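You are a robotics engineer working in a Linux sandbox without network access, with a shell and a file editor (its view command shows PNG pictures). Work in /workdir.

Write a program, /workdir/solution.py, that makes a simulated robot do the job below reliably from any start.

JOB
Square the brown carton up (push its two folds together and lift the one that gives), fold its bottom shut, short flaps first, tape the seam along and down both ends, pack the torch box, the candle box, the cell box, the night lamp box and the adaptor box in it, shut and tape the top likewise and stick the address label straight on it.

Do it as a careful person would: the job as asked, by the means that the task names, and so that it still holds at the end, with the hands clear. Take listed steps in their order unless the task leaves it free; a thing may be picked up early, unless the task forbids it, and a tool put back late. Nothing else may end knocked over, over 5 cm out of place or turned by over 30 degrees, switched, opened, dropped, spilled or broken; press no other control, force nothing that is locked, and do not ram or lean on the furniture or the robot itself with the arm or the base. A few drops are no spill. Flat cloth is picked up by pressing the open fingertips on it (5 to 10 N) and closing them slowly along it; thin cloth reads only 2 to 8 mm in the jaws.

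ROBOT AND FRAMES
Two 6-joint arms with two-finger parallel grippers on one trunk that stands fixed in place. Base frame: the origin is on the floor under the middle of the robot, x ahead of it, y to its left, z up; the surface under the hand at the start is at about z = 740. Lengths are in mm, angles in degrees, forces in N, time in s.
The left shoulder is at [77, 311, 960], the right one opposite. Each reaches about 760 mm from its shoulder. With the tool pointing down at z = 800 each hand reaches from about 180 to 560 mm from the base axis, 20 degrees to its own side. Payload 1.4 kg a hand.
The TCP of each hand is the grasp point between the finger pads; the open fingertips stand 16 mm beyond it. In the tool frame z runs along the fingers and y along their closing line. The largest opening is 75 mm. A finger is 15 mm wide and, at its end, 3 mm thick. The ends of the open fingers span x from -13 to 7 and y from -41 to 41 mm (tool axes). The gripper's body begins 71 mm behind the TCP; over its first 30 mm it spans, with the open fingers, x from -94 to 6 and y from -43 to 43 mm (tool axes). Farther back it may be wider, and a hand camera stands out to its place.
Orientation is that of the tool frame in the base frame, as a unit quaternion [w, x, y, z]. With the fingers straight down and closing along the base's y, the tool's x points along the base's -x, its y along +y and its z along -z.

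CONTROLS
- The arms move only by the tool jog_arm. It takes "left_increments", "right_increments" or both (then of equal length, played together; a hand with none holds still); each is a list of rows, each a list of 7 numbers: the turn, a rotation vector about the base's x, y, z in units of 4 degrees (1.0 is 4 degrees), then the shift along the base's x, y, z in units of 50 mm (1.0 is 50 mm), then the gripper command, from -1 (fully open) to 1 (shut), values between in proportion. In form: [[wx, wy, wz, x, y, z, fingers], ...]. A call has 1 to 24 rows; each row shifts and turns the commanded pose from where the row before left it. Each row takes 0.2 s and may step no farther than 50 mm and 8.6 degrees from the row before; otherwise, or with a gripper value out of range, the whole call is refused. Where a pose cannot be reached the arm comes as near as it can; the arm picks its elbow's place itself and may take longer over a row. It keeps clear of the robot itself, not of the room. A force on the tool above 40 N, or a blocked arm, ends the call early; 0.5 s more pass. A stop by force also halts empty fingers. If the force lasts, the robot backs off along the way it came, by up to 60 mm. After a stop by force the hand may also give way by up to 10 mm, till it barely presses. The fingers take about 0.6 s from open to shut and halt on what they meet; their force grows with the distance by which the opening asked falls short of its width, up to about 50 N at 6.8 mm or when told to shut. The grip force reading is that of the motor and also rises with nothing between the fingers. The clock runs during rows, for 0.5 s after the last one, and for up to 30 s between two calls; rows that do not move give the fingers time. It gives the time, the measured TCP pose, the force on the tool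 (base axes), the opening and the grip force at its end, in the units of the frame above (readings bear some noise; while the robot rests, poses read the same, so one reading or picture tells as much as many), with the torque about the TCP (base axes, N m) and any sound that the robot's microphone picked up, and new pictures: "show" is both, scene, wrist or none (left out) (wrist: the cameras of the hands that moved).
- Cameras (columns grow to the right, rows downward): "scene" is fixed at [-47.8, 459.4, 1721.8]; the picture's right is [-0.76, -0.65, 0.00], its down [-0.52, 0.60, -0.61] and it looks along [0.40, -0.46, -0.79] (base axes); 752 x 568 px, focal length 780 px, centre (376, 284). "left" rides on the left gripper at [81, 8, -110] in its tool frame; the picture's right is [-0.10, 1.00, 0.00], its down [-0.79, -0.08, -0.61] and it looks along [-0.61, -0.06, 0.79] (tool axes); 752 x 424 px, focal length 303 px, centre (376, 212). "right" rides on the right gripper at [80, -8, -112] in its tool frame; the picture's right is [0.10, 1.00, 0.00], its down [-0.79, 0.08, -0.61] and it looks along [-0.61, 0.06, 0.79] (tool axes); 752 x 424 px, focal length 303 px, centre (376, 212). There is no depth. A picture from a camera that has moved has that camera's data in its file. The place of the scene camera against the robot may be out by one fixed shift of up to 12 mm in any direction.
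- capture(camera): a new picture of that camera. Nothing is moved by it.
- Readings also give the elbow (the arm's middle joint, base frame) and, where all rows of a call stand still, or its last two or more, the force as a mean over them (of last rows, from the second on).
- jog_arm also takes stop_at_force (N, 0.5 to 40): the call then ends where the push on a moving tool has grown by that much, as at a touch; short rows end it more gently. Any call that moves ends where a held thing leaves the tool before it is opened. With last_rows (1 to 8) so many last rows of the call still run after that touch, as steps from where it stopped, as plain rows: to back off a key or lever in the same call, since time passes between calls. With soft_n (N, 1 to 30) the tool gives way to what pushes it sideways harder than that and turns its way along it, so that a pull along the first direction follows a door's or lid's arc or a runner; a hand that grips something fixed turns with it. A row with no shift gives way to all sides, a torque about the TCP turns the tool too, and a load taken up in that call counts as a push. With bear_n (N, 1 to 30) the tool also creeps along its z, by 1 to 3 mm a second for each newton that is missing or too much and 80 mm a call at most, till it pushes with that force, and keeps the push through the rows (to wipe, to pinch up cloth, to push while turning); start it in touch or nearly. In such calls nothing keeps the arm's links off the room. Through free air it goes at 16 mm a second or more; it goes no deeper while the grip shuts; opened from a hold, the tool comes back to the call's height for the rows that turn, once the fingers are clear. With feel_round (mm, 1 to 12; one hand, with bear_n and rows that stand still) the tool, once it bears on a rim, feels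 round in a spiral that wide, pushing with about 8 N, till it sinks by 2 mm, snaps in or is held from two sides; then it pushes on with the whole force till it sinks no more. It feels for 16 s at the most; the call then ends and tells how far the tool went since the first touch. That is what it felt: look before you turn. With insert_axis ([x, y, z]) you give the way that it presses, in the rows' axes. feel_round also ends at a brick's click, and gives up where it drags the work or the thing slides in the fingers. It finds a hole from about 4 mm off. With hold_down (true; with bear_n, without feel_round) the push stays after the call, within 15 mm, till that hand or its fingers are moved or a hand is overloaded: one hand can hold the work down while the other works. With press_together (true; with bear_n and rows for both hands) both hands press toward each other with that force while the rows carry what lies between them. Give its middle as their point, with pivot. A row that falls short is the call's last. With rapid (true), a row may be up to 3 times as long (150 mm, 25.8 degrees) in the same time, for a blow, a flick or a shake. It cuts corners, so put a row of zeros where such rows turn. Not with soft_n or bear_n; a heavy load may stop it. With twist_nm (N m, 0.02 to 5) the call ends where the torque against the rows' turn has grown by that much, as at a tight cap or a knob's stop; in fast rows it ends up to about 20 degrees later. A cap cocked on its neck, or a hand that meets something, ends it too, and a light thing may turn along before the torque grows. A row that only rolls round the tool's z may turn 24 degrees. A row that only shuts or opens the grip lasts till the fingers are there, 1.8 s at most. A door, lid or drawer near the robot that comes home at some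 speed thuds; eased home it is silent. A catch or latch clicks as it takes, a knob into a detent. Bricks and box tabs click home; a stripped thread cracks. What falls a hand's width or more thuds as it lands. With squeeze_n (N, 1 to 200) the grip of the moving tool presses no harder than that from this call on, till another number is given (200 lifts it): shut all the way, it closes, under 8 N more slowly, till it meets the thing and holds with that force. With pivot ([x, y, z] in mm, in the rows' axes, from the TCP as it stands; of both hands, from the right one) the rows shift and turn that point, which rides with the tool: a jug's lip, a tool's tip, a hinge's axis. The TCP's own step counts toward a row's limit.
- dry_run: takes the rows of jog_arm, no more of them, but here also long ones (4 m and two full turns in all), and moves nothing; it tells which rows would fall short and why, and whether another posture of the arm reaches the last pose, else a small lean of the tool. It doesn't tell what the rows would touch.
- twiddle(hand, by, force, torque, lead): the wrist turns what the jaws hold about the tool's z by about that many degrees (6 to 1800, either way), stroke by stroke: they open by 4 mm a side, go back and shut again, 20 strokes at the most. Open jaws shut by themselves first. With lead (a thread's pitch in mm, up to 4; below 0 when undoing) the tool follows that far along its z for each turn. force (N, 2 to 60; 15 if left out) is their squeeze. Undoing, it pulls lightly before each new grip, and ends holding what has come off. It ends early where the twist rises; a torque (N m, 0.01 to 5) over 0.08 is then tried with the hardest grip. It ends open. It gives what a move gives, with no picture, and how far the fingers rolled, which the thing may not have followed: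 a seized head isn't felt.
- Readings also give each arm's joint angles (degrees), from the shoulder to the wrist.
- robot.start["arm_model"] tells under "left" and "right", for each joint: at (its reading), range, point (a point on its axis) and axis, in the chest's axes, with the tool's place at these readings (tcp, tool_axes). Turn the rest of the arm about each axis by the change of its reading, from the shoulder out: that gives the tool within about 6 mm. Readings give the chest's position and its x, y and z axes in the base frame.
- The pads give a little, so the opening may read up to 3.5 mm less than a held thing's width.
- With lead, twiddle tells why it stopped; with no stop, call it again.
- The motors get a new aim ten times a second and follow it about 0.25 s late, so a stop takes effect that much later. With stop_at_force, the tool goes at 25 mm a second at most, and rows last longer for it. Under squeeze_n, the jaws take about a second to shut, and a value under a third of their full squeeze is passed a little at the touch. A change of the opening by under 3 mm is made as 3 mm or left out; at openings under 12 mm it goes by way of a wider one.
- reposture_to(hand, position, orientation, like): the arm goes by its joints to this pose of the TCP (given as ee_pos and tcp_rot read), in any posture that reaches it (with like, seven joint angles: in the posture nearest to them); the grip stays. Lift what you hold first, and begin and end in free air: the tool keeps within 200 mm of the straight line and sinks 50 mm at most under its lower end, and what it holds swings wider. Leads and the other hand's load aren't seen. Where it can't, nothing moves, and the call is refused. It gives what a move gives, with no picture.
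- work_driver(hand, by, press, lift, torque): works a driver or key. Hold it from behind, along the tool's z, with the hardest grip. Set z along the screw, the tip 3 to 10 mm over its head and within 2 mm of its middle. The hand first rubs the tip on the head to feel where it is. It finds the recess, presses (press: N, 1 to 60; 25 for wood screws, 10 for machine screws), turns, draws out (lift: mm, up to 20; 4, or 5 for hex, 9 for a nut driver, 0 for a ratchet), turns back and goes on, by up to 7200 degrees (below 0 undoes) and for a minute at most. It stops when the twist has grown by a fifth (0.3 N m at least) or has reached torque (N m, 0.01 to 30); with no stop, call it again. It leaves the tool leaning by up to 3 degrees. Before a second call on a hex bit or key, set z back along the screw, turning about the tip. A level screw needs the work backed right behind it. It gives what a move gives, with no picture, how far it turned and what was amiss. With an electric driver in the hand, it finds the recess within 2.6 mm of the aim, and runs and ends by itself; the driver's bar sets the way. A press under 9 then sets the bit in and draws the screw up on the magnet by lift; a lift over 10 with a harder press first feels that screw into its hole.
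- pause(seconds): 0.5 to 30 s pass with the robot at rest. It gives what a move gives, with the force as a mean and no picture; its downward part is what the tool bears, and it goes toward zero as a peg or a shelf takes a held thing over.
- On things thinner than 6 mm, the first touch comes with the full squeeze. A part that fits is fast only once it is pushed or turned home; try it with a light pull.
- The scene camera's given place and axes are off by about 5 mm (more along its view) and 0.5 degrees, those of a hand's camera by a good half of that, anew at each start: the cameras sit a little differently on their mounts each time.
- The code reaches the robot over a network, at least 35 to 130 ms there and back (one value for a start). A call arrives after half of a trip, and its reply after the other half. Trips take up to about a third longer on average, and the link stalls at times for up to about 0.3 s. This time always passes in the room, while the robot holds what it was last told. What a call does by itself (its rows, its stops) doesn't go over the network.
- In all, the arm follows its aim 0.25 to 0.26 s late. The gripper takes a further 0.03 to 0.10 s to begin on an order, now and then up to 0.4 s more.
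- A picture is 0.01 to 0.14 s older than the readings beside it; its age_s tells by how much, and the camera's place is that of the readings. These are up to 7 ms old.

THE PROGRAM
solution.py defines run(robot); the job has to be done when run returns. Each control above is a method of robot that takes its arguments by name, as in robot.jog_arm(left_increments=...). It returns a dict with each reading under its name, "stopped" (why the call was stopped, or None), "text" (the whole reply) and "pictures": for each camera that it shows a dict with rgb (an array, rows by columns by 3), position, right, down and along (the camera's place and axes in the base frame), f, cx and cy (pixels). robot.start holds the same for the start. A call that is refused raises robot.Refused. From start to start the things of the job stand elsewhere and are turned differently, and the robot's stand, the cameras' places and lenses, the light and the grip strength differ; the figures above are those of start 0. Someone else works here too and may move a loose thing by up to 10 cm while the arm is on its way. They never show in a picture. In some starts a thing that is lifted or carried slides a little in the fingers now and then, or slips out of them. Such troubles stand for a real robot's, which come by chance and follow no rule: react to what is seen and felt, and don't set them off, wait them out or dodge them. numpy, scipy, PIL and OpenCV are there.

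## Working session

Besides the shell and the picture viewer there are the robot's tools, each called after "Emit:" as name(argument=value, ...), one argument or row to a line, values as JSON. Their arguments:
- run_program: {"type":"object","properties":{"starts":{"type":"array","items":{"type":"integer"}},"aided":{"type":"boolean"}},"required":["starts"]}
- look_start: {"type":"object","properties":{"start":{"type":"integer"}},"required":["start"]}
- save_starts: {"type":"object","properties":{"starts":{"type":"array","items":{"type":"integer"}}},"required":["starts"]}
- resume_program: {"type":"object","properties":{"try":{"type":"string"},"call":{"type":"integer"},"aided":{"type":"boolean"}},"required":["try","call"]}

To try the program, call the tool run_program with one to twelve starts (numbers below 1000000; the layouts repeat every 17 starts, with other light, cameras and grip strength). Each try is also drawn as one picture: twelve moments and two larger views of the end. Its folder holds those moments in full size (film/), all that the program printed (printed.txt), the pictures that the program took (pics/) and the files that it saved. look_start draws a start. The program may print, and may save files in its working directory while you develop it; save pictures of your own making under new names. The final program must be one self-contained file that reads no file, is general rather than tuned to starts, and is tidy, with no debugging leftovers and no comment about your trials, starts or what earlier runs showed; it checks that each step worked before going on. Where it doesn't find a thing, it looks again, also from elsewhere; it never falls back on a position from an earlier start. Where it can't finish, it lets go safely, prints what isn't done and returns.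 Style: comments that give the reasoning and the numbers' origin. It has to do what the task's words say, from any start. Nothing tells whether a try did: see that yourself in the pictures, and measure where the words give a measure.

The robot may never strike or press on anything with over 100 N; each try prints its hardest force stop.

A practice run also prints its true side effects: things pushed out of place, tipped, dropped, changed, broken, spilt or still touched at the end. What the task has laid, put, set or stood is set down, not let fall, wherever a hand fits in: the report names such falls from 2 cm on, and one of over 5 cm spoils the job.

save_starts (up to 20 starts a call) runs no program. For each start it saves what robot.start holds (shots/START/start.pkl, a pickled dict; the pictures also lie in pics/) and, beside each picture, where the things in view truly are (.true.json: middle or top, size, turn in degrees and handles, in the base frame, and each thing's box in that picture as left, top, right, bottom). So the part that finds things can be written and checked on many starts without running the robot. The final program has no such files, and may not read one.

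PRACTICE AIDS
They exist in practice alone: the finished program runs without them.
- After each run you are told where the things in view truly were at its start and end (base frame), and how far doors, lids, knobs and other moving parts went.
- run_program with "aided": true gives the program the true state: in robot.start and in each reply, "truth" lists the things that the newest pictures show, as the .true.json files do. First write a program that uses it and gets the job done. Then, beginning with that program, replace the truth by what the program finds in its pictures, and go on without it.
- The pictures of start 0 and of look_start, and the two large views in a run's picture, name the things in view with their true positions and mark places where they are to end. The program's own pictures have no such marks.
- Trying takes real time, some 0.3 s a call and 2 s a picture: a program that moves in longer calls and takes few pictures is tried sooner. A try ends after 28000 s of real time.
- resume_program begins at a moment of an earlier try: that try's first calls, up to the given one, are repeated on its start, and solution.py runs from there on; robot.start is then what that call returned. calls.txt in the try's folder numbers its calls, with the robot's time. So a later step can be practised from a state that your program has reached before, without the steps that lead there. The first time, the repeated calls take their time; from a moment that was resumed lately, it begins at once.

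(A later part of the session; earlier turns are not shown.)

```bash
cd /workdir && cat src/a_geometry.py src/b_arm.py src/c_motion.py
```

```text
import copy
from functools import partial

import cv2
import numpy as np
from scipy import ndimage, optimize
from scipy.spatial.transform import Rotation

# ---------------------------------------------------------------------------------------------
# Geometry. A pose is a 4 x 4 matrix; lengths are in mm and angles in degrees. All functions
# take stacks of their arguments too, so that many candidate moves are judged in one go.
# ---------------------------------------------------------------------------------------------


def vec(*parts):
    return np.stack(np.broadcast_arrays(*parts), -1).astype(float)


def norm(v):
    return np.linalg.norm(v, axis=-1)


def unit(v):
    v = np.asarray(v, float)
    return v / np.maximum(norm(v), 1e-9)[..., None]


def sin(angle):
    return np.sin(np.radians(angle))


def cos(angle):
    return np.cos(np.radians(angle))


def atan2(y, x):
    return np.degrees(np.arctan2(y, x))


def wrap(angle, period=360):
    return (angle + period / 2) % period - period / 2


def shift(*offset):
    offset = vec(*offset) if len(offset) == 3 else np.asarray(offset[0], float)
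    pose = np.tile(np.eye(4), offset.shape[:-1] + (1, 1))
    pose[..., :3, 3] = offset
    return pose


def _turn(angle, i, j):
    pose = np.tile(np.eye(4), np.shape(angle) + (1, 1))
    pose[..., i, i] = pose[..., j, j] = cos(angle)
    pose[..., j, i] = sin(angle)
    pose[..., i, j] = -pose[..., j, i]
    return pose


def rx(angle):
    return _turn(angle, 1, 2)


def ry(angle):
    return _turn(angle, 2, 0)


def rz(angle):
    return _turn(angle, 0, 1)


def twist(motion):
    """The pose made of a shift (three numbers) and a rotation vector (three more)."""
    pose = shift(motion[:3])
    pose[:3, :3] = cv2.Rodrigues(np.radians(np.asarray(motion[3:6], float)))[0]
    return pose


def rotation_vector(pose):
    return Rotation.from_matrix(pose[..., :3, :3]).as_rotvec(degrees=True)


def inverse(pose):
    return np.linalg.inv(pose)


def origin(pose):
    return pose[..., :3, 3]


def heading(pose):
    return atan2(pose[..., 1, 0], pose[..., 0, 0])


def levelled(pose, level=None):
    """The upright pose with this pose's heading and place, or at another level."""
    x, y, z = origin(pose)
    return shift(x, y, z if level is None else level) @ rz(heading(pose))


def rotate(pose, v):
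    return (pose[..., :3, :3] @ np.asarray(v, float)[..., None])[..., 0]


def place(pose, point):
    return rotate(pose, point) + origin(pose)


def place_all(pose, points):
    """Each of the points (n x 3) under each of the poses."""
    return points @ np.swapaxes(pose[..., :3, :3], -1, -2) + origin(pose)[..., None, :]


def search(merit, low, high, samples=400, rounds=7, seed=0):
    """The row of numbers between low and high with the greatest merit, and that merit.

    Rows are drawn at random; then the best so far are crossed, and varied less and less."""
    rng = np.random.default_rng(seed)
    low, high = np.array(low, float), np.array(high, float)
    rows = rng.uniform(low, high, (samples, len(low)))
    merits = np.concatenate([merit(part) for part in np.array_split(rows, 1 + samples // 300)])
    shape = (80, len(low))
    for done in np.linspace(0, 1, rounds):
        best = np.argsort(-merits)[:int(18 - 15 * done ** 0.5)]
        crossed = np.arange(len(low)) < rng.integers(1, 3 * len(low), (shape[0], 1))
        new = np.where(crossed, rows[rng.choice(best, shape[0])], rows[rng.choice(best, shape[0])])
        varied = rng.random(shape) < 3.5 / len(low)
        new = np.clip(new + varied * rng.normal(size=shape) * (high - low) * 0.2 * 0.1 ** done, low, high)
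        rows, merits = np.vstack([rows[best], new]), np.r_[merits[best], merit(new)]
    return rows[np.argmax(merits)], merits.max()


# ---------------------------------------------------------------------------------------------
# The arms. Link lengths and ranges are those of robot.start["arm_model"]; its third joint never
# moves and is left out. The elbow stops at about 20 degrees, short of its listed range.
# ---------------------------------------------------------------------------------------------

HANDS = ("left", "right")
OTHER = {"left": "right", "right": "left"}
MIRROR = {"left": -1.0, "right": 1.0}
ARM_BASE = {"left": vec(60, 300, 960), "right": vec(60, -300, 960)}
JOINT_LOW = vec(-148, -88, 20, -88, 2, -118)
JOINT_HIGH = vec(173, 118, 165, 88, 178, 118)
FLANGE = ry(90) @ shift(44, 0, 166.3)       # from the wrist's centre to the TCP
STIFFNESS = vec(80, 80, 80, 10, 10, 10)     # N m per radian: reported force over the joints' lag
DOWN = ry(180)                              # fingers down, camera on the robot's side
TIP = 16.0                                  # the fingertips lie this far beyond the TCP
FULL_OPENING = 75.0


def _row(start, end, count):
    return np.linspace(start, end, count)


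# Balls (x, y, z, radius) that fill the hand, measured in pictures of one hand taken by the other.
# A finger is a wedge, straight on the camera's side; its y counts from its inner face.
FINGER = np.vstack([_row((7 - r, y, z, r), (back, y, z, r), count) for z, y, r, back, count in (
    (13.5, 1, 2.5, -5, 3), (7, 1.5, 3, -10, 3), (0, 2, 3.5, -15, 4), (-8, 3, 4, -21, 4),
    (-18, 4.5, 5.5, -29, 4), (-30, 6.5, 7, -40, 4), (-44, 9, 9.5, -62, 5), (-60, 11, 12, -81, 5))])
PALM = np.vstack(
    [_row((x, -33, -79, 11), (x, 33, -79, 11), 4) for x in (-84, -44, -4)]      # finger rails
    + [_row((-44, 0, -105, 31), (-44, 0, -166, 31), 3), [(-78, 0, -95, 17)],    # motors
       _row((-6, 0, -122, 8), (64, 0, -120, 8), 6), [(86, 0, -117, 21)]])       # stalk and camera
ARM = ((1, _row((0, 0, 90, 35), (0, 0, 264, 45), 4)),                           # (link, its balls)
       (2, _row((40, 0, 50, 36), (245, 0, 60, 36), 6)),
       (3, np.array([(74, 0, 55, 38), (35, 0, 35, 28)], float)))


def hand_balls(opening):
    finger = FINGER + [0, opening / 2, 0, 0]
    return np.vstack([finger, finger * [1, -1, 1, 1], PALM])


def move_balls(pose, balls):
    centres = place_all(pose, balls[:, :3])
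    return np.concatenate([centres, np.broadcast_to(balls[:, 3:], centres.shape[:-1] + (1,))], -1)


def gaps(balls, blocks):
    """For each ball, its distance from the nearest block. A block is (pose, half sizes)."""
    centres, nearest = balls[..., :3].astype(np.float32), np.float32(500)
    for pose, half in blocks:
        pose = pose.astype(np.float32)
        d = np.abs((centres - origin(pose)[..., None, :]) @ pose[..., :3, :3]) - np.float32(half)
        x, y, z = np.moveaxis(d, -1, 0)
        outside = np.sqrt(np.maximum(x, 0) ** 2 + np.maximum(y, 0) ** 2 + np.maximum(z, 0) ** 2)
        nearest = np.minimum(nearest, outside + np.minimum(np.maximum(np.maximum(x, y), z), 0))
    return nearest - balls[..., 3]


def gap_between(a, b):
    """The distance between two sets of balls."""
    a, b = a.astype(np.float32), b.astype(np.float32)
    pa, pb = a[..., :3], b[..., :3]
    square = ((pa**2).sum(-1)[..., :, None] + (pb**2).sum(-1)[..., None, :]
              - 2 * pa @ np.swapaxes(pb, -1, -2))
    return (np.sqrt(np.abs(square)) - a[..., :, None, 3] - b[..., None, :, 3]).min((-1, -2))


class Linkage:
    """The geometry of one arm."""

    def __init__(self, hand, error=np.zeros(6)):
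        self.mirror, self.base = MIRROR[hand], shift(ARM_BASE[hand]) @ twist(error)

    def links(self, q):
        """The frame after each of the six joints."""
        q, s = np.moveaxis(np.asarray(q, float), -1, 0), self.mirror
        frames = [self.base @ rz(s * q[0])]
        for step in (shift(20, 0, 0) @ ry(q[1]), shift(0, 0, 264) @ ry(q[2] - 90),
                     shift(245, 0, 60) @ ry(q[3]), shift(74, 0, 0) @ rz(s * (90 - q[4])), rx(s * q[5])):
            frames.append(frames[-1] @ step)
        return frames

    def tool_pose(self, q):
        return self.links(q)[-1] @ FLANGE

    def joints(self, tool):
        """Joint angles for a tool pose, and the degrees left to the nearest limit (< 0: no reach)."""
        s, wrist = self.mirror, inverse(self.base) @ tool @ inverse(FLANGE)
        x, y, z = np.moveaxis(origin(wrist), -1, 0)
        azimuth = atan2(y, x)
        m = rz(-azimuth) @ wrist
        yaw = np.degrees(np.arcsin(np.clip(m[..., 1, 0], -1, 1)))
        pitch = wrap(atan2(-m[..., 2, 0], m[..., 0, 0]) - 60) + 60
        roll = atan2(-m[..., 1, 2], m[..., 1, 1])
        out, up = np.hypot(x, y) - 20 - 74 * cos(pitch), z + 74 * sin(pitch)
        upper, fore, span = 264.0, np.hypot(245, 60), np.hypot(out, up)
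        bend = np.degrees(np.arccos(np.clip((span**2 - upper**2 - fore**2) / (2 * upper * fore), -1, 1)))
        shoulder = atan2(out, up) - atan2(fore * sin(bend), upper + fore * cos(bend))
        elbow = bend + atan2(60, 245)
        q = vec(s * azimuth, shoulder, elbow, pitch + 90 - shoulder - elbow, 90 - s * yaw, s * roll)
        return q, self.spare(q) - np.maximum(0, span - upper - fore) / 3

    def spare(self, q):
        return np.minimum(q - JOINT_LOW, JOINT_HIGH - q).min(-1)

    def give(self, q, force, at):
        """How far the command has to lead the joints for the tool point `at` to push with `force`."""
        s, frames = self.mirror, self.links(q)
        point = place(frames[-1] @ FLANGE, at)
        axes = ((2, s), (1, 1), (1, 1), (1, 1), (2, -s), (0, s))
        torque = [sign * (np.cross(f[..., :3, axis], point - origin(f)) * force).sum(-1) / 1000
                  for f, (axis, sign) in zip(frames, axes)]
        return np.degrees(vec(*torque) / STIFFNESS)

    def balls(self, q, opening, load=None):
        """The balls of fingers, palm, arm and whatever it carries, in this order."""
        frames = self.links(q)
        tool = frames[-1] @ FLANGE
        parts = [move_balls(tool, hand_balls(opening))] + [move_balls(frames[i], b) for i, b in ARM]
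        return np.concatenate(parts + ([] if load is None else [move_balls(tool, load)]), -2)


# ---------------------------------------------------------------------------------------------
# Moving. The joints are soft, so the command leads them: by their give under the force that is
# wanted, by their friction, and by whatever lag the last reading still showed.
# ---------------------------------------------------------------------------------------------

FRICTION = vec(0.15, 0.5, 0.35, 0.25, 0.25, 0.25)   # degrees by which a moving joint trails
ROW_TIME, ROW_SHIFT, ROW_TURN, ROWS = 0.2, 48.0, 8.3, 24
NO_PUSH = (vec(0, 0, 0), vec(0, 0, 0))


class Trouble(Exception):
    """A step has not worked."""


class Arm(Linkage):
    """What is known about one arm. Readings and commands are those of the `ideal` linkage."""

    def __init__(self, hand):
        super().__init__(hand)
        self.ideal = Linkage(hand)
        self.offset = np.zeros(6)       # true joint angles less their readings
        self.reading = self.command = None
        self.opening = self.width = FULL_OPENING
        self.force = np.zeros(3)
        self.lag = np.zeros(6)
        self.sense = np.zeros(6)        # the way in which each joint last moved
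        self.push = NO_PUSH             # (force in base axes, point in the tool frame)
        self.weight = NO_PUSH           # likewise, to bear what is carried
        self.holds = self.held = None   # the name of what is carried, and that thing

    @property
    def q(self):
        return self.ideal.joints(self.reading)[0] + self.offset

    @property
    def pose(self):
        return self.tool_pose(self.q)

    @property
    def load(self):
        return None if self.held is None else fill(self.held.blocks(), 45)

    def spare(self, q):
        return np.minimum(super().spare(q), super().spare(q - self.offset))

    def lead(self, q, push):
        return self.give(q, *push) + self.give(q, *self.weight) - self.offset

    def commands(self, path, push):
        """The joint commands that take the arm through the joint angles of `path`."""
        out, before = [self.ideal.joints(self.command)[0]], self.q
        for q in path:
            self.sense = np.where(np.abs(q - before) > 0.15, np.sign(q - before), self.sense)
            out.append(np.clip(q + self.lead(q, push) + self.lag + FRICTION * self.sense,
                               JOINT_LOW + [0, 0, 2, 0, 0, 0], JOINT_HIGH))
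            before = q
        self.push = push
        return np.array(out)

    def lag_now(self):
        return (self.ideal.joints(self.command)[0] - self.q - self.lead(self.q, self.push)
                - FRICTION * self.sense)


class Motion:
    """Both arms, moved along paths of joint angles."""

    def __init__(self, robot):
        self.robot, self.heard = robot, ""
        self.arm = {hand: Arm(hand) for hand in HANDS}
        self.read(robot.start)
        for hand, arm in self.arm.items():
            arm.opening = arm.width
            self.anchor(hand)

    def read(self, reply):
        self.reply = reply
        self.heard += "".join(line for line in reply["text"].splitlines() if "heard" in line)
        for hand, arm in self.arm.items():
            arm.reading = shift(reply[hand + "_ee_pos"])
            arm.reading[:3, :3] = Rotation.from_quat(np.roll(reply[hand + "_tcp_rot"], -1)).as_matrix()
            arm.width, arm.force = reply[hand + "_width"], vec(*reply[hand + "_contact_force"])

    def send(self, poses, **options):
        """Command these poses, one a row. False if the robot would not go all the way."""
        rows = {}
        for hand, way in poses.items():
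            arm, way = self.arm[hand], np.concatenate([[self.arm[hand].command], way])
            turns = rotation_vector(way[1:] @ inverse(way[:-1])) / 4
            fingers = np.full((len(turns), 1), np.clip(1 - 2 * arm.opening / FULL_OPENING, -1, 1))
            rows[hand] = np.hstack([turns, np.diff(origin(way), axis=0) / 50, fingers]).tolist()
            arm.command = way[-1]
        for first in range(0, len(turns), ROWS):
            part = {hand + "_increments": r[first:first + ROWS] for hand, r in rows.items()}
            self.read(self.robot.jog_arm(**part, **options))
            stopped = self.reply["stopped"]
            if stopped or "out of reach" in self.reply["text"]:
                for hand in poses:
                    self.anchor(hand)
                if stopped:
                    raise Trouble(str(stopped))
                return False
        return True

    def anchor(self, hand):
        """After a call has ended early the command is unknown; this sets it to the reading."""
        arm, reply = self.arm[hand], self.reply
        arm.command, arm.lag, arm.push = arm.reading, np.zeros(6), NO_PUSH
        try:
            self.read(self.robot.reposture_to(
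                hand=hand, position=list(reply[hand + "_ee_pos"]),
                orientation=list(reply[hand + "_tcp_rot"]), like=list(reply[hand + "_joint angles"])))
        except self.robot.Refused:
            arm.command = arm.ideal.tool_pose(arm.q - arm.offset + arm.give(arm.q, -arm.force, (0, 0, 0)))

    def follow(self, paths, pushes=None, speed=80.0, learn=0.0):
        """Take the arms through equally long paths of joint angles, ending with the given pushes.

        `learn` is the share of the remaining error that later commands make up for."""
        knots = {h: self.arm[h].commands(path, (pushes or {}).get(h, NO_PUSH))
                 for h, path in paths.items()}
        count = len(next(iter(knots.values())))

        def poses_at(times):
            return {h: self.arm[h].ideal.tool_pose(vec(*[np.interp(times, range(count), j) for j in k.T]))
                    for h, k in knots.items()}

        fine = np.linspace(0, count - 1, 24 * count)
        step = min(ROW_SHIFT, speed * ROW_TIME)
        turn = min(ROW_TURN, step / 3)      # a degree swings the wrist by about 3 mm
        lengths = np.max([np.maximum(norm(np.diff(origin(p), axis=0)) / step,
                                     norm(rotation_vector(p[1:] @ inverse(p[:-1]))) / turn)
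                          for p in poses_at(fine).values()], 0)
        along = np.r_[0, np.cumsum(lengths + 1e-9)]
        # Fast moves begin and end with shorter rows, so that the soft wrist does not swing.
        ramp = [0.3, 0.65] if speed > 100 and along[-1] > 1 else []
        sizes = np.cumsum(ramp + [1] * int(np.ceil(along[-1] - 2 * sum(ramp))) + ramp[::-1])
        done = self.send(poses_at(np.interp(sizes / sizes[-1] * along[-1], along, fine)))
        for hand in paths if done else ():
            arm = self.arm[hand]
            arm.lag = arm.lag + learn * (arm.lag_now() - arm.lag)
        return done

    def move(self, poses, pushes=None, speed=80.0, learn=0.0):
        """The same for one tool pose, or a list of them, for each hand."""
        paths = {h: self.arm[h].joints(np.reshape(p, (-1, 4, 4)))[0] for h, p in poses.items()}
        return self.follow(paths, pushes, speed, learn)

    def settle(self, poses, within=1.5, speed=80.0):
        """Go to poses in free air and correct until the fingertips are there."""
        for _ in range(4):
            self.move(poses, speed=speed, learn=0.9)
            if all(norm(origin(self.arm[h].pose) - origin(p)) < within for h, p in poses.items()):
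                break

    def relax(self, *hands):
        """Forget the lag that was learnt under a load."""
        for hand in hands:
            self.arm[hand].lag = np.zeros(6)

    def fingers(self, hand, opening, squeeze=200, rows=3):
        """Open or shut one hand at rest; gives the width that it then reads."""
        arm = self.arm[hand]
        arm.opening = opening
        self.send({hand: [arm.command] * rows}, squeeze_n=squeeze)
        return arm.width

    def wait(self, seconds):
        self.read(self.robot.pause(seconds=seconds))
```

```bash
cd /workdir && cat src/d_things.py src/e_plan.py
```

```text
# ---------------------------------------------------------------------------------------------
# The things of the job, each made of blocks. Their sizes are those of the real things.
# ---------------------------------------------------------------------------------------------

TABLE, TABLE_SIZE = 740.0, vec(700, 930, 1)
LENGTH, WIDTH, DEPTH, FLAP, CARD = 220.0, 150.0, 102.0, 75.0, 3.5   # from crease to crease
FAR, LEFT, NEAR, RIGHT = range(4)       # the carton's sides, counted round its z from its +x
UPPER, LOWER = range(2)
BOXES = {"torch box": (125, 38, 38), "candle box": (130, 46, 30), "cell box": (68, 48, 24),
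         "night lamp box": (75, 50, 40), "adaptor box": (66, 50, 40)}
BOX_COLOURS = dict(zip(BOXES, ("black", "white", "orange", "blue", "green")))
LABEL, LABEL_LEVEL = vec(114, 76, 0.3), TABLE + 75
BOARD_LEAN, BOARD_LEVEL = 30.0, TABLE + 133

# The tape gun lies on its side. Its origin is the middle of the handle; x runs toward the roller.
GUN_LEVEL = TABLE + 29
HANDLE = vec(128, 19.5, 31)
ROLL, ROLL_RADIUS, HUB_RADIUS = vec(129.3, 26.3, 0), 54.0, 37.0
ROLLER, ROLLER_RADIUS = vec(234.2, -33.2, 0), 12.0
GUN_WEIGHT, GUN_BALANCE = 4.0, vec(135, 15, 0)


def block(middle, size):
    return shift(middle), vec(*size) / 2


# The robot's own deck, mast and arm mounts, which it refuses to touch.
BODY = [block((0, 0, 850), (320, 900, 50)), block((0, 0, 1300), (80, 80, 900)),
        block((60, 300, 930), (100, 100, 120)), block((60, -300, 930), (100, 100, 120))]


class Thing:
    """A rigid thing, made of the blocks `parts`. In a picture it is found by its `marks` and
    measured by the outline of its `skin`, both lists of (colour, block), and by its `rims`, which
    are circles (middle, radius)."""

    def __init__(self, pose, parts, skin=(), marks=(), rims=()):
        self.pose, self.parts, self.skin, self.marks, self.rims = pose, parts, skin, marks, rims

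    def blocks(self):
        return [(self.pose @ pose, half) for pose, half in self.parts]

    def looks(self):
        return [(colour, (self.pose @ pose, half)) for colour, (pose, half) in self.skin]

    def but(self, **changes):
        other = copy.deepcopy(self)
        vars(other).update(changes)
        return other

    def reframed(self, turn):
        """A single block, described in axes that are turned by right angles."""
        body = np.eye(4), np.abs(rotate(inverse(turn), self.parts[0][1]))
        return self.but(pose=self.pose @ turn, parts=[body], skin=[(self.skin[0][0], body)],
                        marks=[(self.marks[0][0], body)])

    def varied(self, by):
        """A copy, shifted (three numbers) and turned about its origin (three more)."""
        return self.but(pose=shift(origin(self.pose)) @ twist(by) @ shift(-origin(self.pose)) @ self.pose)


def box_at(name, pose):
    body = block((0, 0, 0), BOXES[name])
    colour = BOX_COLOURS[name]      # much else is black, so that box is known by its print
    return Thing(pose, [body], [(colour, body)], [("yellow" if colour == "black" else colour, body)])


def gun_at(pose):
    handle, hub = block((4, 0, 0), HANDLE), block(ROLL + (0, 0, 24), (52, 52, 2))
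    roll = [(shift(ROLL) @ rz(angle), vec(47, 27, 28)) for angle in (0, 60, 120)]
    rims = [(middle + (0, 0, 25), radius)
            for middle, radius in ((ROLL, ROLL_RADIUS), (ROLL, HUB_RADIUS), (ROLLER, ROLLER_RADIUS))]
    return Thing(pose, [handle, block(ROLLER + (-18, 10, 0), (60, 44, 56))] + roll,
                 [("red", handle)], [("red", handle), ("red", hub)], rims)


def feeder_at(pose):
    """The label feeder. Its origin is the middle of the label, which sticks out toward -x."""
    label, body = block((0, 0, 0), LABEL), block((32, 0, -38), (109, 113, 74))
    return Thing(pose, [label, body], [("white", label), ("black", body)])


def board_at(pose):
    """The leaflet that leans at the back of the table."""
    sheet = ry(BOARD_LEAN), vec(2, 420, 297) / 2
    return Thing(pose, [sheet], [("white", sheet)])


def table_at(pose):
    """The table's top. Its parts are the spaces to keep out of: the strip at its back where spares
    are kept, the wall behind it, and what stands on the benches to its left and right."""
    border = [b for s in (-1, 1) for b in (block((335 * s, 0, 0), (30, 930, 1)), block((0, 450 * s, 0), (700, 30, 1)))]
    return Thing(pose, [block((260, 0, 30), (180, 930, 60)), block((400, 0, 300), (100, 2000, 600)),
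                        block((0, 700, 35), (700, 400, 70)), block((0, 840, 100), (700, 400, 200)),
                        block((230, 700, 130), (240, 440, 260)), block((50, -740, 125), (600, 400, 250))],
                 [("grey", block((0, 0, 0), TABLE_SIZE))], [("grey", strip) for strip in border])


class Carton(Thing):
    """A tube of four walls with a flap at both ends of each.

    The origin is the tube's middle, z its axis and x the way of the seams. `corner` is the angle
    between the walls; `flaps[level, side]` is 0 in line with the wall and 90 when shut."""

    def __init__(self, pose, corner=90.0):
        super().__init__(pose, [])
        self.corner, self.flaps = corner, np.zeros((2, 4))

    def wall(self, side):
        """The frame on the middle of a wall's inner face, with x pointing outward."""
        half_turn = self.pose @ rz(180 * (side // 2))
        if side in (FAR, NEAR):
            return half_turn @ shift(LENGTH / 2, 0, 0) @ rz(self.corner - 90)
        return half_turn @ shift(vec(cos(self.corner), sin(self.corner), 0) * WIDTH / 2) @ rz(90)

    def flap(self, side, level=UPPER, angle=None):
        """The frame on a flap's crease, with z running up the flap."""
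        angle = self.flaps[level, side] if angle is None else angle
        crease = DEPTH / 2 - (4 if side in (FAR, NEAR) else 0)    # short flaps lie under long ones
        return self.wall(side) @ rx(180 * level) @ shift(0, 0, crease) @ ry(-angle)

    def panel(self, side, level=None):
        """The block of a wall or, given a level, of a flap."""
        span = WIDTH if side in (FAR, NEAR) else LENGTH
        if level is None:
            return self.wall(side) @ shift(CARD / 2, 0, 0), vec(CARD, span, DEPTH) / 2
        span -= 2 * CARD if side in (FAR, NEAR) else 0
        return self.flap(side, level) @ shift(CARD / 2, 0, FLAP / 2), vec(CARD, span, FLAP) / 2

    def blocks(self, without=()):
        return [self.panel(side, level) for side in range(4) for level in (None, UPPER, LOWER)
                if (side, level) not in without]

    def looks(self):
        return [("brown", panel) for panel in self.blocks()]

    def varied(self, by):
        """The seventh number changes the corner, and eight more change the flaps."""
        other = super().varied(by)
        other.corner, other.flaps = self.corner + by[6], self.flaps + np.reshape(by[7:], (2, 4))
        return other

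    def bed(self):
        """When it lies on a long wall: the frame on the table under that wall's middle, with the
        upper flaps toward -x and the far wall toward -y."""
        return self.wall(RIGHT) @ shift(CARD, 0, 0) @ ry(-90) @ rz(180)

    def lying(self, bed, corner):
        other = self.but(pose=np.eye(4), corner=corner)
        return other.but(pose=bed @ inverse(other.bed()))

    def folded(self, sides, angle):
        other = self.but()
        other.flaps[UPPER, list(sides)] = angle
        return other


def fill(blocks, spacing):
    """Balls spread through the blocks, about `spacing` apart."""
    balls = []
    for pose, half in blocks:
        radius = np.clip(half.min(), 5, spacing / 2)
        inner = np.maximum(half - 0.7 * radius, 0) * (half > radius)
        grid = np.meshgrid(*[np.linspace(-i, i, int(np.ceil(2 * i / spacing)) + 1) for i in inner])
        balls.append(move_balls(pose, vec(*grid, radius).reshape(-1, 4)))
    return np.vstack(balls)


def corners(blocks):
    signs = vec(*np.meshgrid(*[(-1, 1)] * 3)).reshape(-1, 3)
    return np.concatenate([place_all(pose, signs * half) for pose, half in blocks], -2)


# ---------------------------------------------------------------------------------------------
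# Planning. A step fixes where the fingertips go; how the hand leans and rolls there is searched
# for. Every near miss adds to a risk, which reaches 1 where something would touch.
# ---------------------------------------------------------------------------------------------

MOST_RISK = 4.0
DOWNWARD = vec(0, 0, -1)
FINGER_COUNT = 2 * len(FINGER)
HAND_COUNT = FINGER_COUNT + len(PALM)
UPPER_ARM = slice(HAND_COUNT, HAND_COUNT + len(ARM[0][1]))
ARM_COUNT = HAND_COUNT + sum(len(balls) for _, balls in ARM)


def nearness(gap, scale):
    return np.exp(np.minimum(-np.asarray(gap, float) / scale, 200))


def sparse(balls):
    """Fewer balls for the fingers, enough to keep two arms apart."""
    return np.concatenate([balls[..., :FINGER_COUNT:3, :], balls[..., FINGER_COUNT:, :]], -2)


def least(risk, low, high, samples=300, rounds=7, seed=0):
    """The least risk that is found between the bounds, and its row of numbers."""
    row, merit = search(lambda rows: -np.log(risk(rows) + 1e-6), low, high, samples, rounds, seed)
    return np.exp(-merit), row


def choose(risk, low, high, what, samples=300, rounds=7):
    """The least risky row of numbers between the bounds. A poor one is searched for again."""
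    found = []
    for effort in (1, 2, 3):
        found.append(least(risk, low, high, samples * effort, rounds * effort, effort))
        value, row = min(found, key=lambda pair: pair[0])
        if value < 0.5 * effort:
            break
    if value > 0.4 or what not in ("move the arm", "look"): log("  plan", what, row, "risk %.2f" % value)  # DEBUG
    if value > 0.4: explain(risk, row)  # DEBUG
    if value > MOST_RISK:
        raise Trouble("no room to " + what)
    return row


def touching(attitude, point, way, opening=0):
    """The pose of this attitude in which the fingertips, coming along `way`, touch the point;
    and where they do, in the tool frame."""
    attitude = shift(-origin(attitude)) @ attitude
    balls = hand_balls(opening)[[0, 2, 5, len(FINGER), len(FINGER) + 2, len(FINGER) + 5]]
    ahead = rotate(inverse(attitude), way)
    share = np.exp(ahead @ balls[:, :3].T + balls[:, 3])
    mean = share / share.sum(-1, keepdims=True) @ balls
    spot = mean[..., :3] + mean[..., 3:] * ahead
    return shift(point) @ attitude @ shift(-spot), spot


def raised(height):
    return shift(0, 0, height)


def between(start, end, share):
    """The pose that lies this share of the way from one pose to another."""
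    turn = twist(np.r_[0, 0, 0, share * rotation_vector(end @ inverse(start))])
    return shift(origin(start) + share * (origin(end) - origin(start))) @ turn @ shift(-origin(start)) @ start


class Planner(Motion):
    """Motion that keeps clear of the things on the table."""

    def __init__(self, robot):
        super().__init__(robot)
        self.things = {}
        self.picked_from = self.gun_home = None

    def blocks(self, *without):
        return [b for name, thing in self.things.items() if name not in without for b in thing.blocks()]

    def balls(self, hand):
        arm = self.arm[hand]
        return arm.balls(arm.q, arm.width, arm.load)

    def arm_risk(self, balls, blocks, touched=()):
        """The risk for one arm among blocks. Only the fingers may meet those that are `touched`."""
        low, high = (f(balls[..., :3].reshape(-1, 3), 0) for f in (np.min, np.max))
        near = [b for b in blocks if b[0].ndim > 2
                or norm(origin(b[0]) - np.clip(origin(b[0]), low, high)) < norm(b[1]) + 70]
        gap, body = gaps(balls, near), gaps(balls[..., FINGER_COUNT:, :], BODY)
        body[..., UPPER_ARM.start - FINGER_COUNT:UPPER_ARM.stop - FINGER_COUNT] = 100
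        gap[..., FINGER_COUNT:] = np.minimum(gap[..., FINGER_COUNT:], body)
        rest = balls[..., FINGER_COUNT:ARM_COUNT, :]
        rest = np.minimum(gaps(rest, touched), rest[..., 2] - rest[..., 3] - TABLE)
        gap[..., FINGER_COUNT:ARM_COUNT] = np.minimum(gap[..., FINGER_COUNT:ARM_COUNT], rest)
        # The scales grow with the error in where each part truly is.
        parts = np.split(gap, [FINGER_COUNT, HAND_COUNT, ARM_COUNT], -1)
        return sum(nearness(p.min(-1), scale) for p, scale in zip(parts, (2, 4, 7, 5)) if p.size)

    def risk(self, tools, opening, blocks, touched=(), load=None, alone=False, margin=0):
        """The risk with the hands at these poses. A hand that isn't named stays, unless `alone`."""
        total, balls = 0, {}
        for hand, tool in tools.items():
            q, spare = self.arm[hand].joints(tool)
            balls[hand] = self.arm[hand].balls(q, opening[hand] if isinstance(opening, dict) else opening,
                                               (load or {}).get(hand)) + (0, 0, 0, margin)
            total = total + nearness(spare - 3, 3) + self.arm_risk(balls[hand], blocks, touched)
        if not alone:
            pair = [sparse(balls[h] if h in balls else self.balls(h)) for h in HANDS]
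            total = total + nearness(gap_between(*pair), 5)
        return total

    def travel(self, hand, goal, speed=240.0, opening=None):
        """Go to a pose through free air: straight in the joints, or bulging round what is between."""
        arm, blocks = self.arm[hand], self.blocks()
        arm.opening = arm.opening if opening is None else opening
        start, end, other = arm.q, arm.joints(goal)[0], sparse(self.balls(OTHER[hand]))
        share = np.linspace(0, 1, int(np.clip(np.abs(end - start).max() / 5, 6, 16)) + 1)[:, None]
        share = (1 - np.cos(np.pi * share)) / 2

        def way(bulge):
            early, late = bulge[..., None, :6], bulge[..., None, :6] + bulge[..., None, 6:]
            hump = np.sqrt(np.sin(np.pi * share))
            return start + (end - start) * share + hump * (early + (late - early) * share)

        def risks(bulge):
            q = way(bulge)
            balls = arm.balls(q, max(arm.width, arm.opening), arm.load)
            return (self.arm_risk(balls + (0, 0, 0, 6), blocks)
                    + nearness((balls[..., 2] - balls[..., 3]).min(-1) - TABLE, 5)
                    + nearness(gap_between(sparse(balls), other) - 10, 5)
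                    + nearness(arm.spare(q) - 2, 1))

        bulge = np.zeros(12)
        straight = risks(bulge)
        # Close to an end the way can't be much clearer than that end is.
        bearable = 0.15 + 1.5 * (straight[0] * (share[:, 0] < 0.1) + straight[-1] * (share[:, 0] > 0.9))
        if (straight > bearable).any():
            most = np.tile(vec(35, 45, 45, 60, 45, 60), 2) * np.repeat([1, 0.5], 6)
            bulge = choose(lambda b: 0.15 * (risks(b) / bearable)[:, 1:-1].max(-1)
                                + 0.1 * ((b / most) ** 2).sum(-1), -most, most, "move the arm", 100, 5)
        self.relax(hand)
        if not self.follow({hand: way(bulge)[1:]}, speed=speed, learn=0.7):
            if norm(origin(arm.pose) - origin(goal)) > 20:
                raise Trouble("the arm was stopped on its way")

    def take(self, hand, name, weight=NO_PUSH):
        """From now on the thing rides with the hand; `arm.held` has its pose in the tool frame."""
        arm, thing = self.arm[hand], self.things.pop(name)
        self.picked_from = thing.pose
        arm.holds, arm.held, arm.weight = name, thing.but(pose=inverse(arm.pose) @ thing.pose), weight

    def release(self, hand, opening=FULL_OPENING):
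        arm = self.arm[hand]
        self.things[arm.holds] = arm.held.but(pose=arm.pose @ arm.held.pose)
        arm.holds, arm.held, arm.weight = None, None, NO_PUSH
        self.fingers(hand, opening)

    def press(self, hand, touch, force, speed=60.0):
        """Bear down with the fingertips; `touch` is what `touching` gives."""
        self.move({hand: touch[0]}, {hand: (vec(0, 0, -force), touch[1])}, speed)
```

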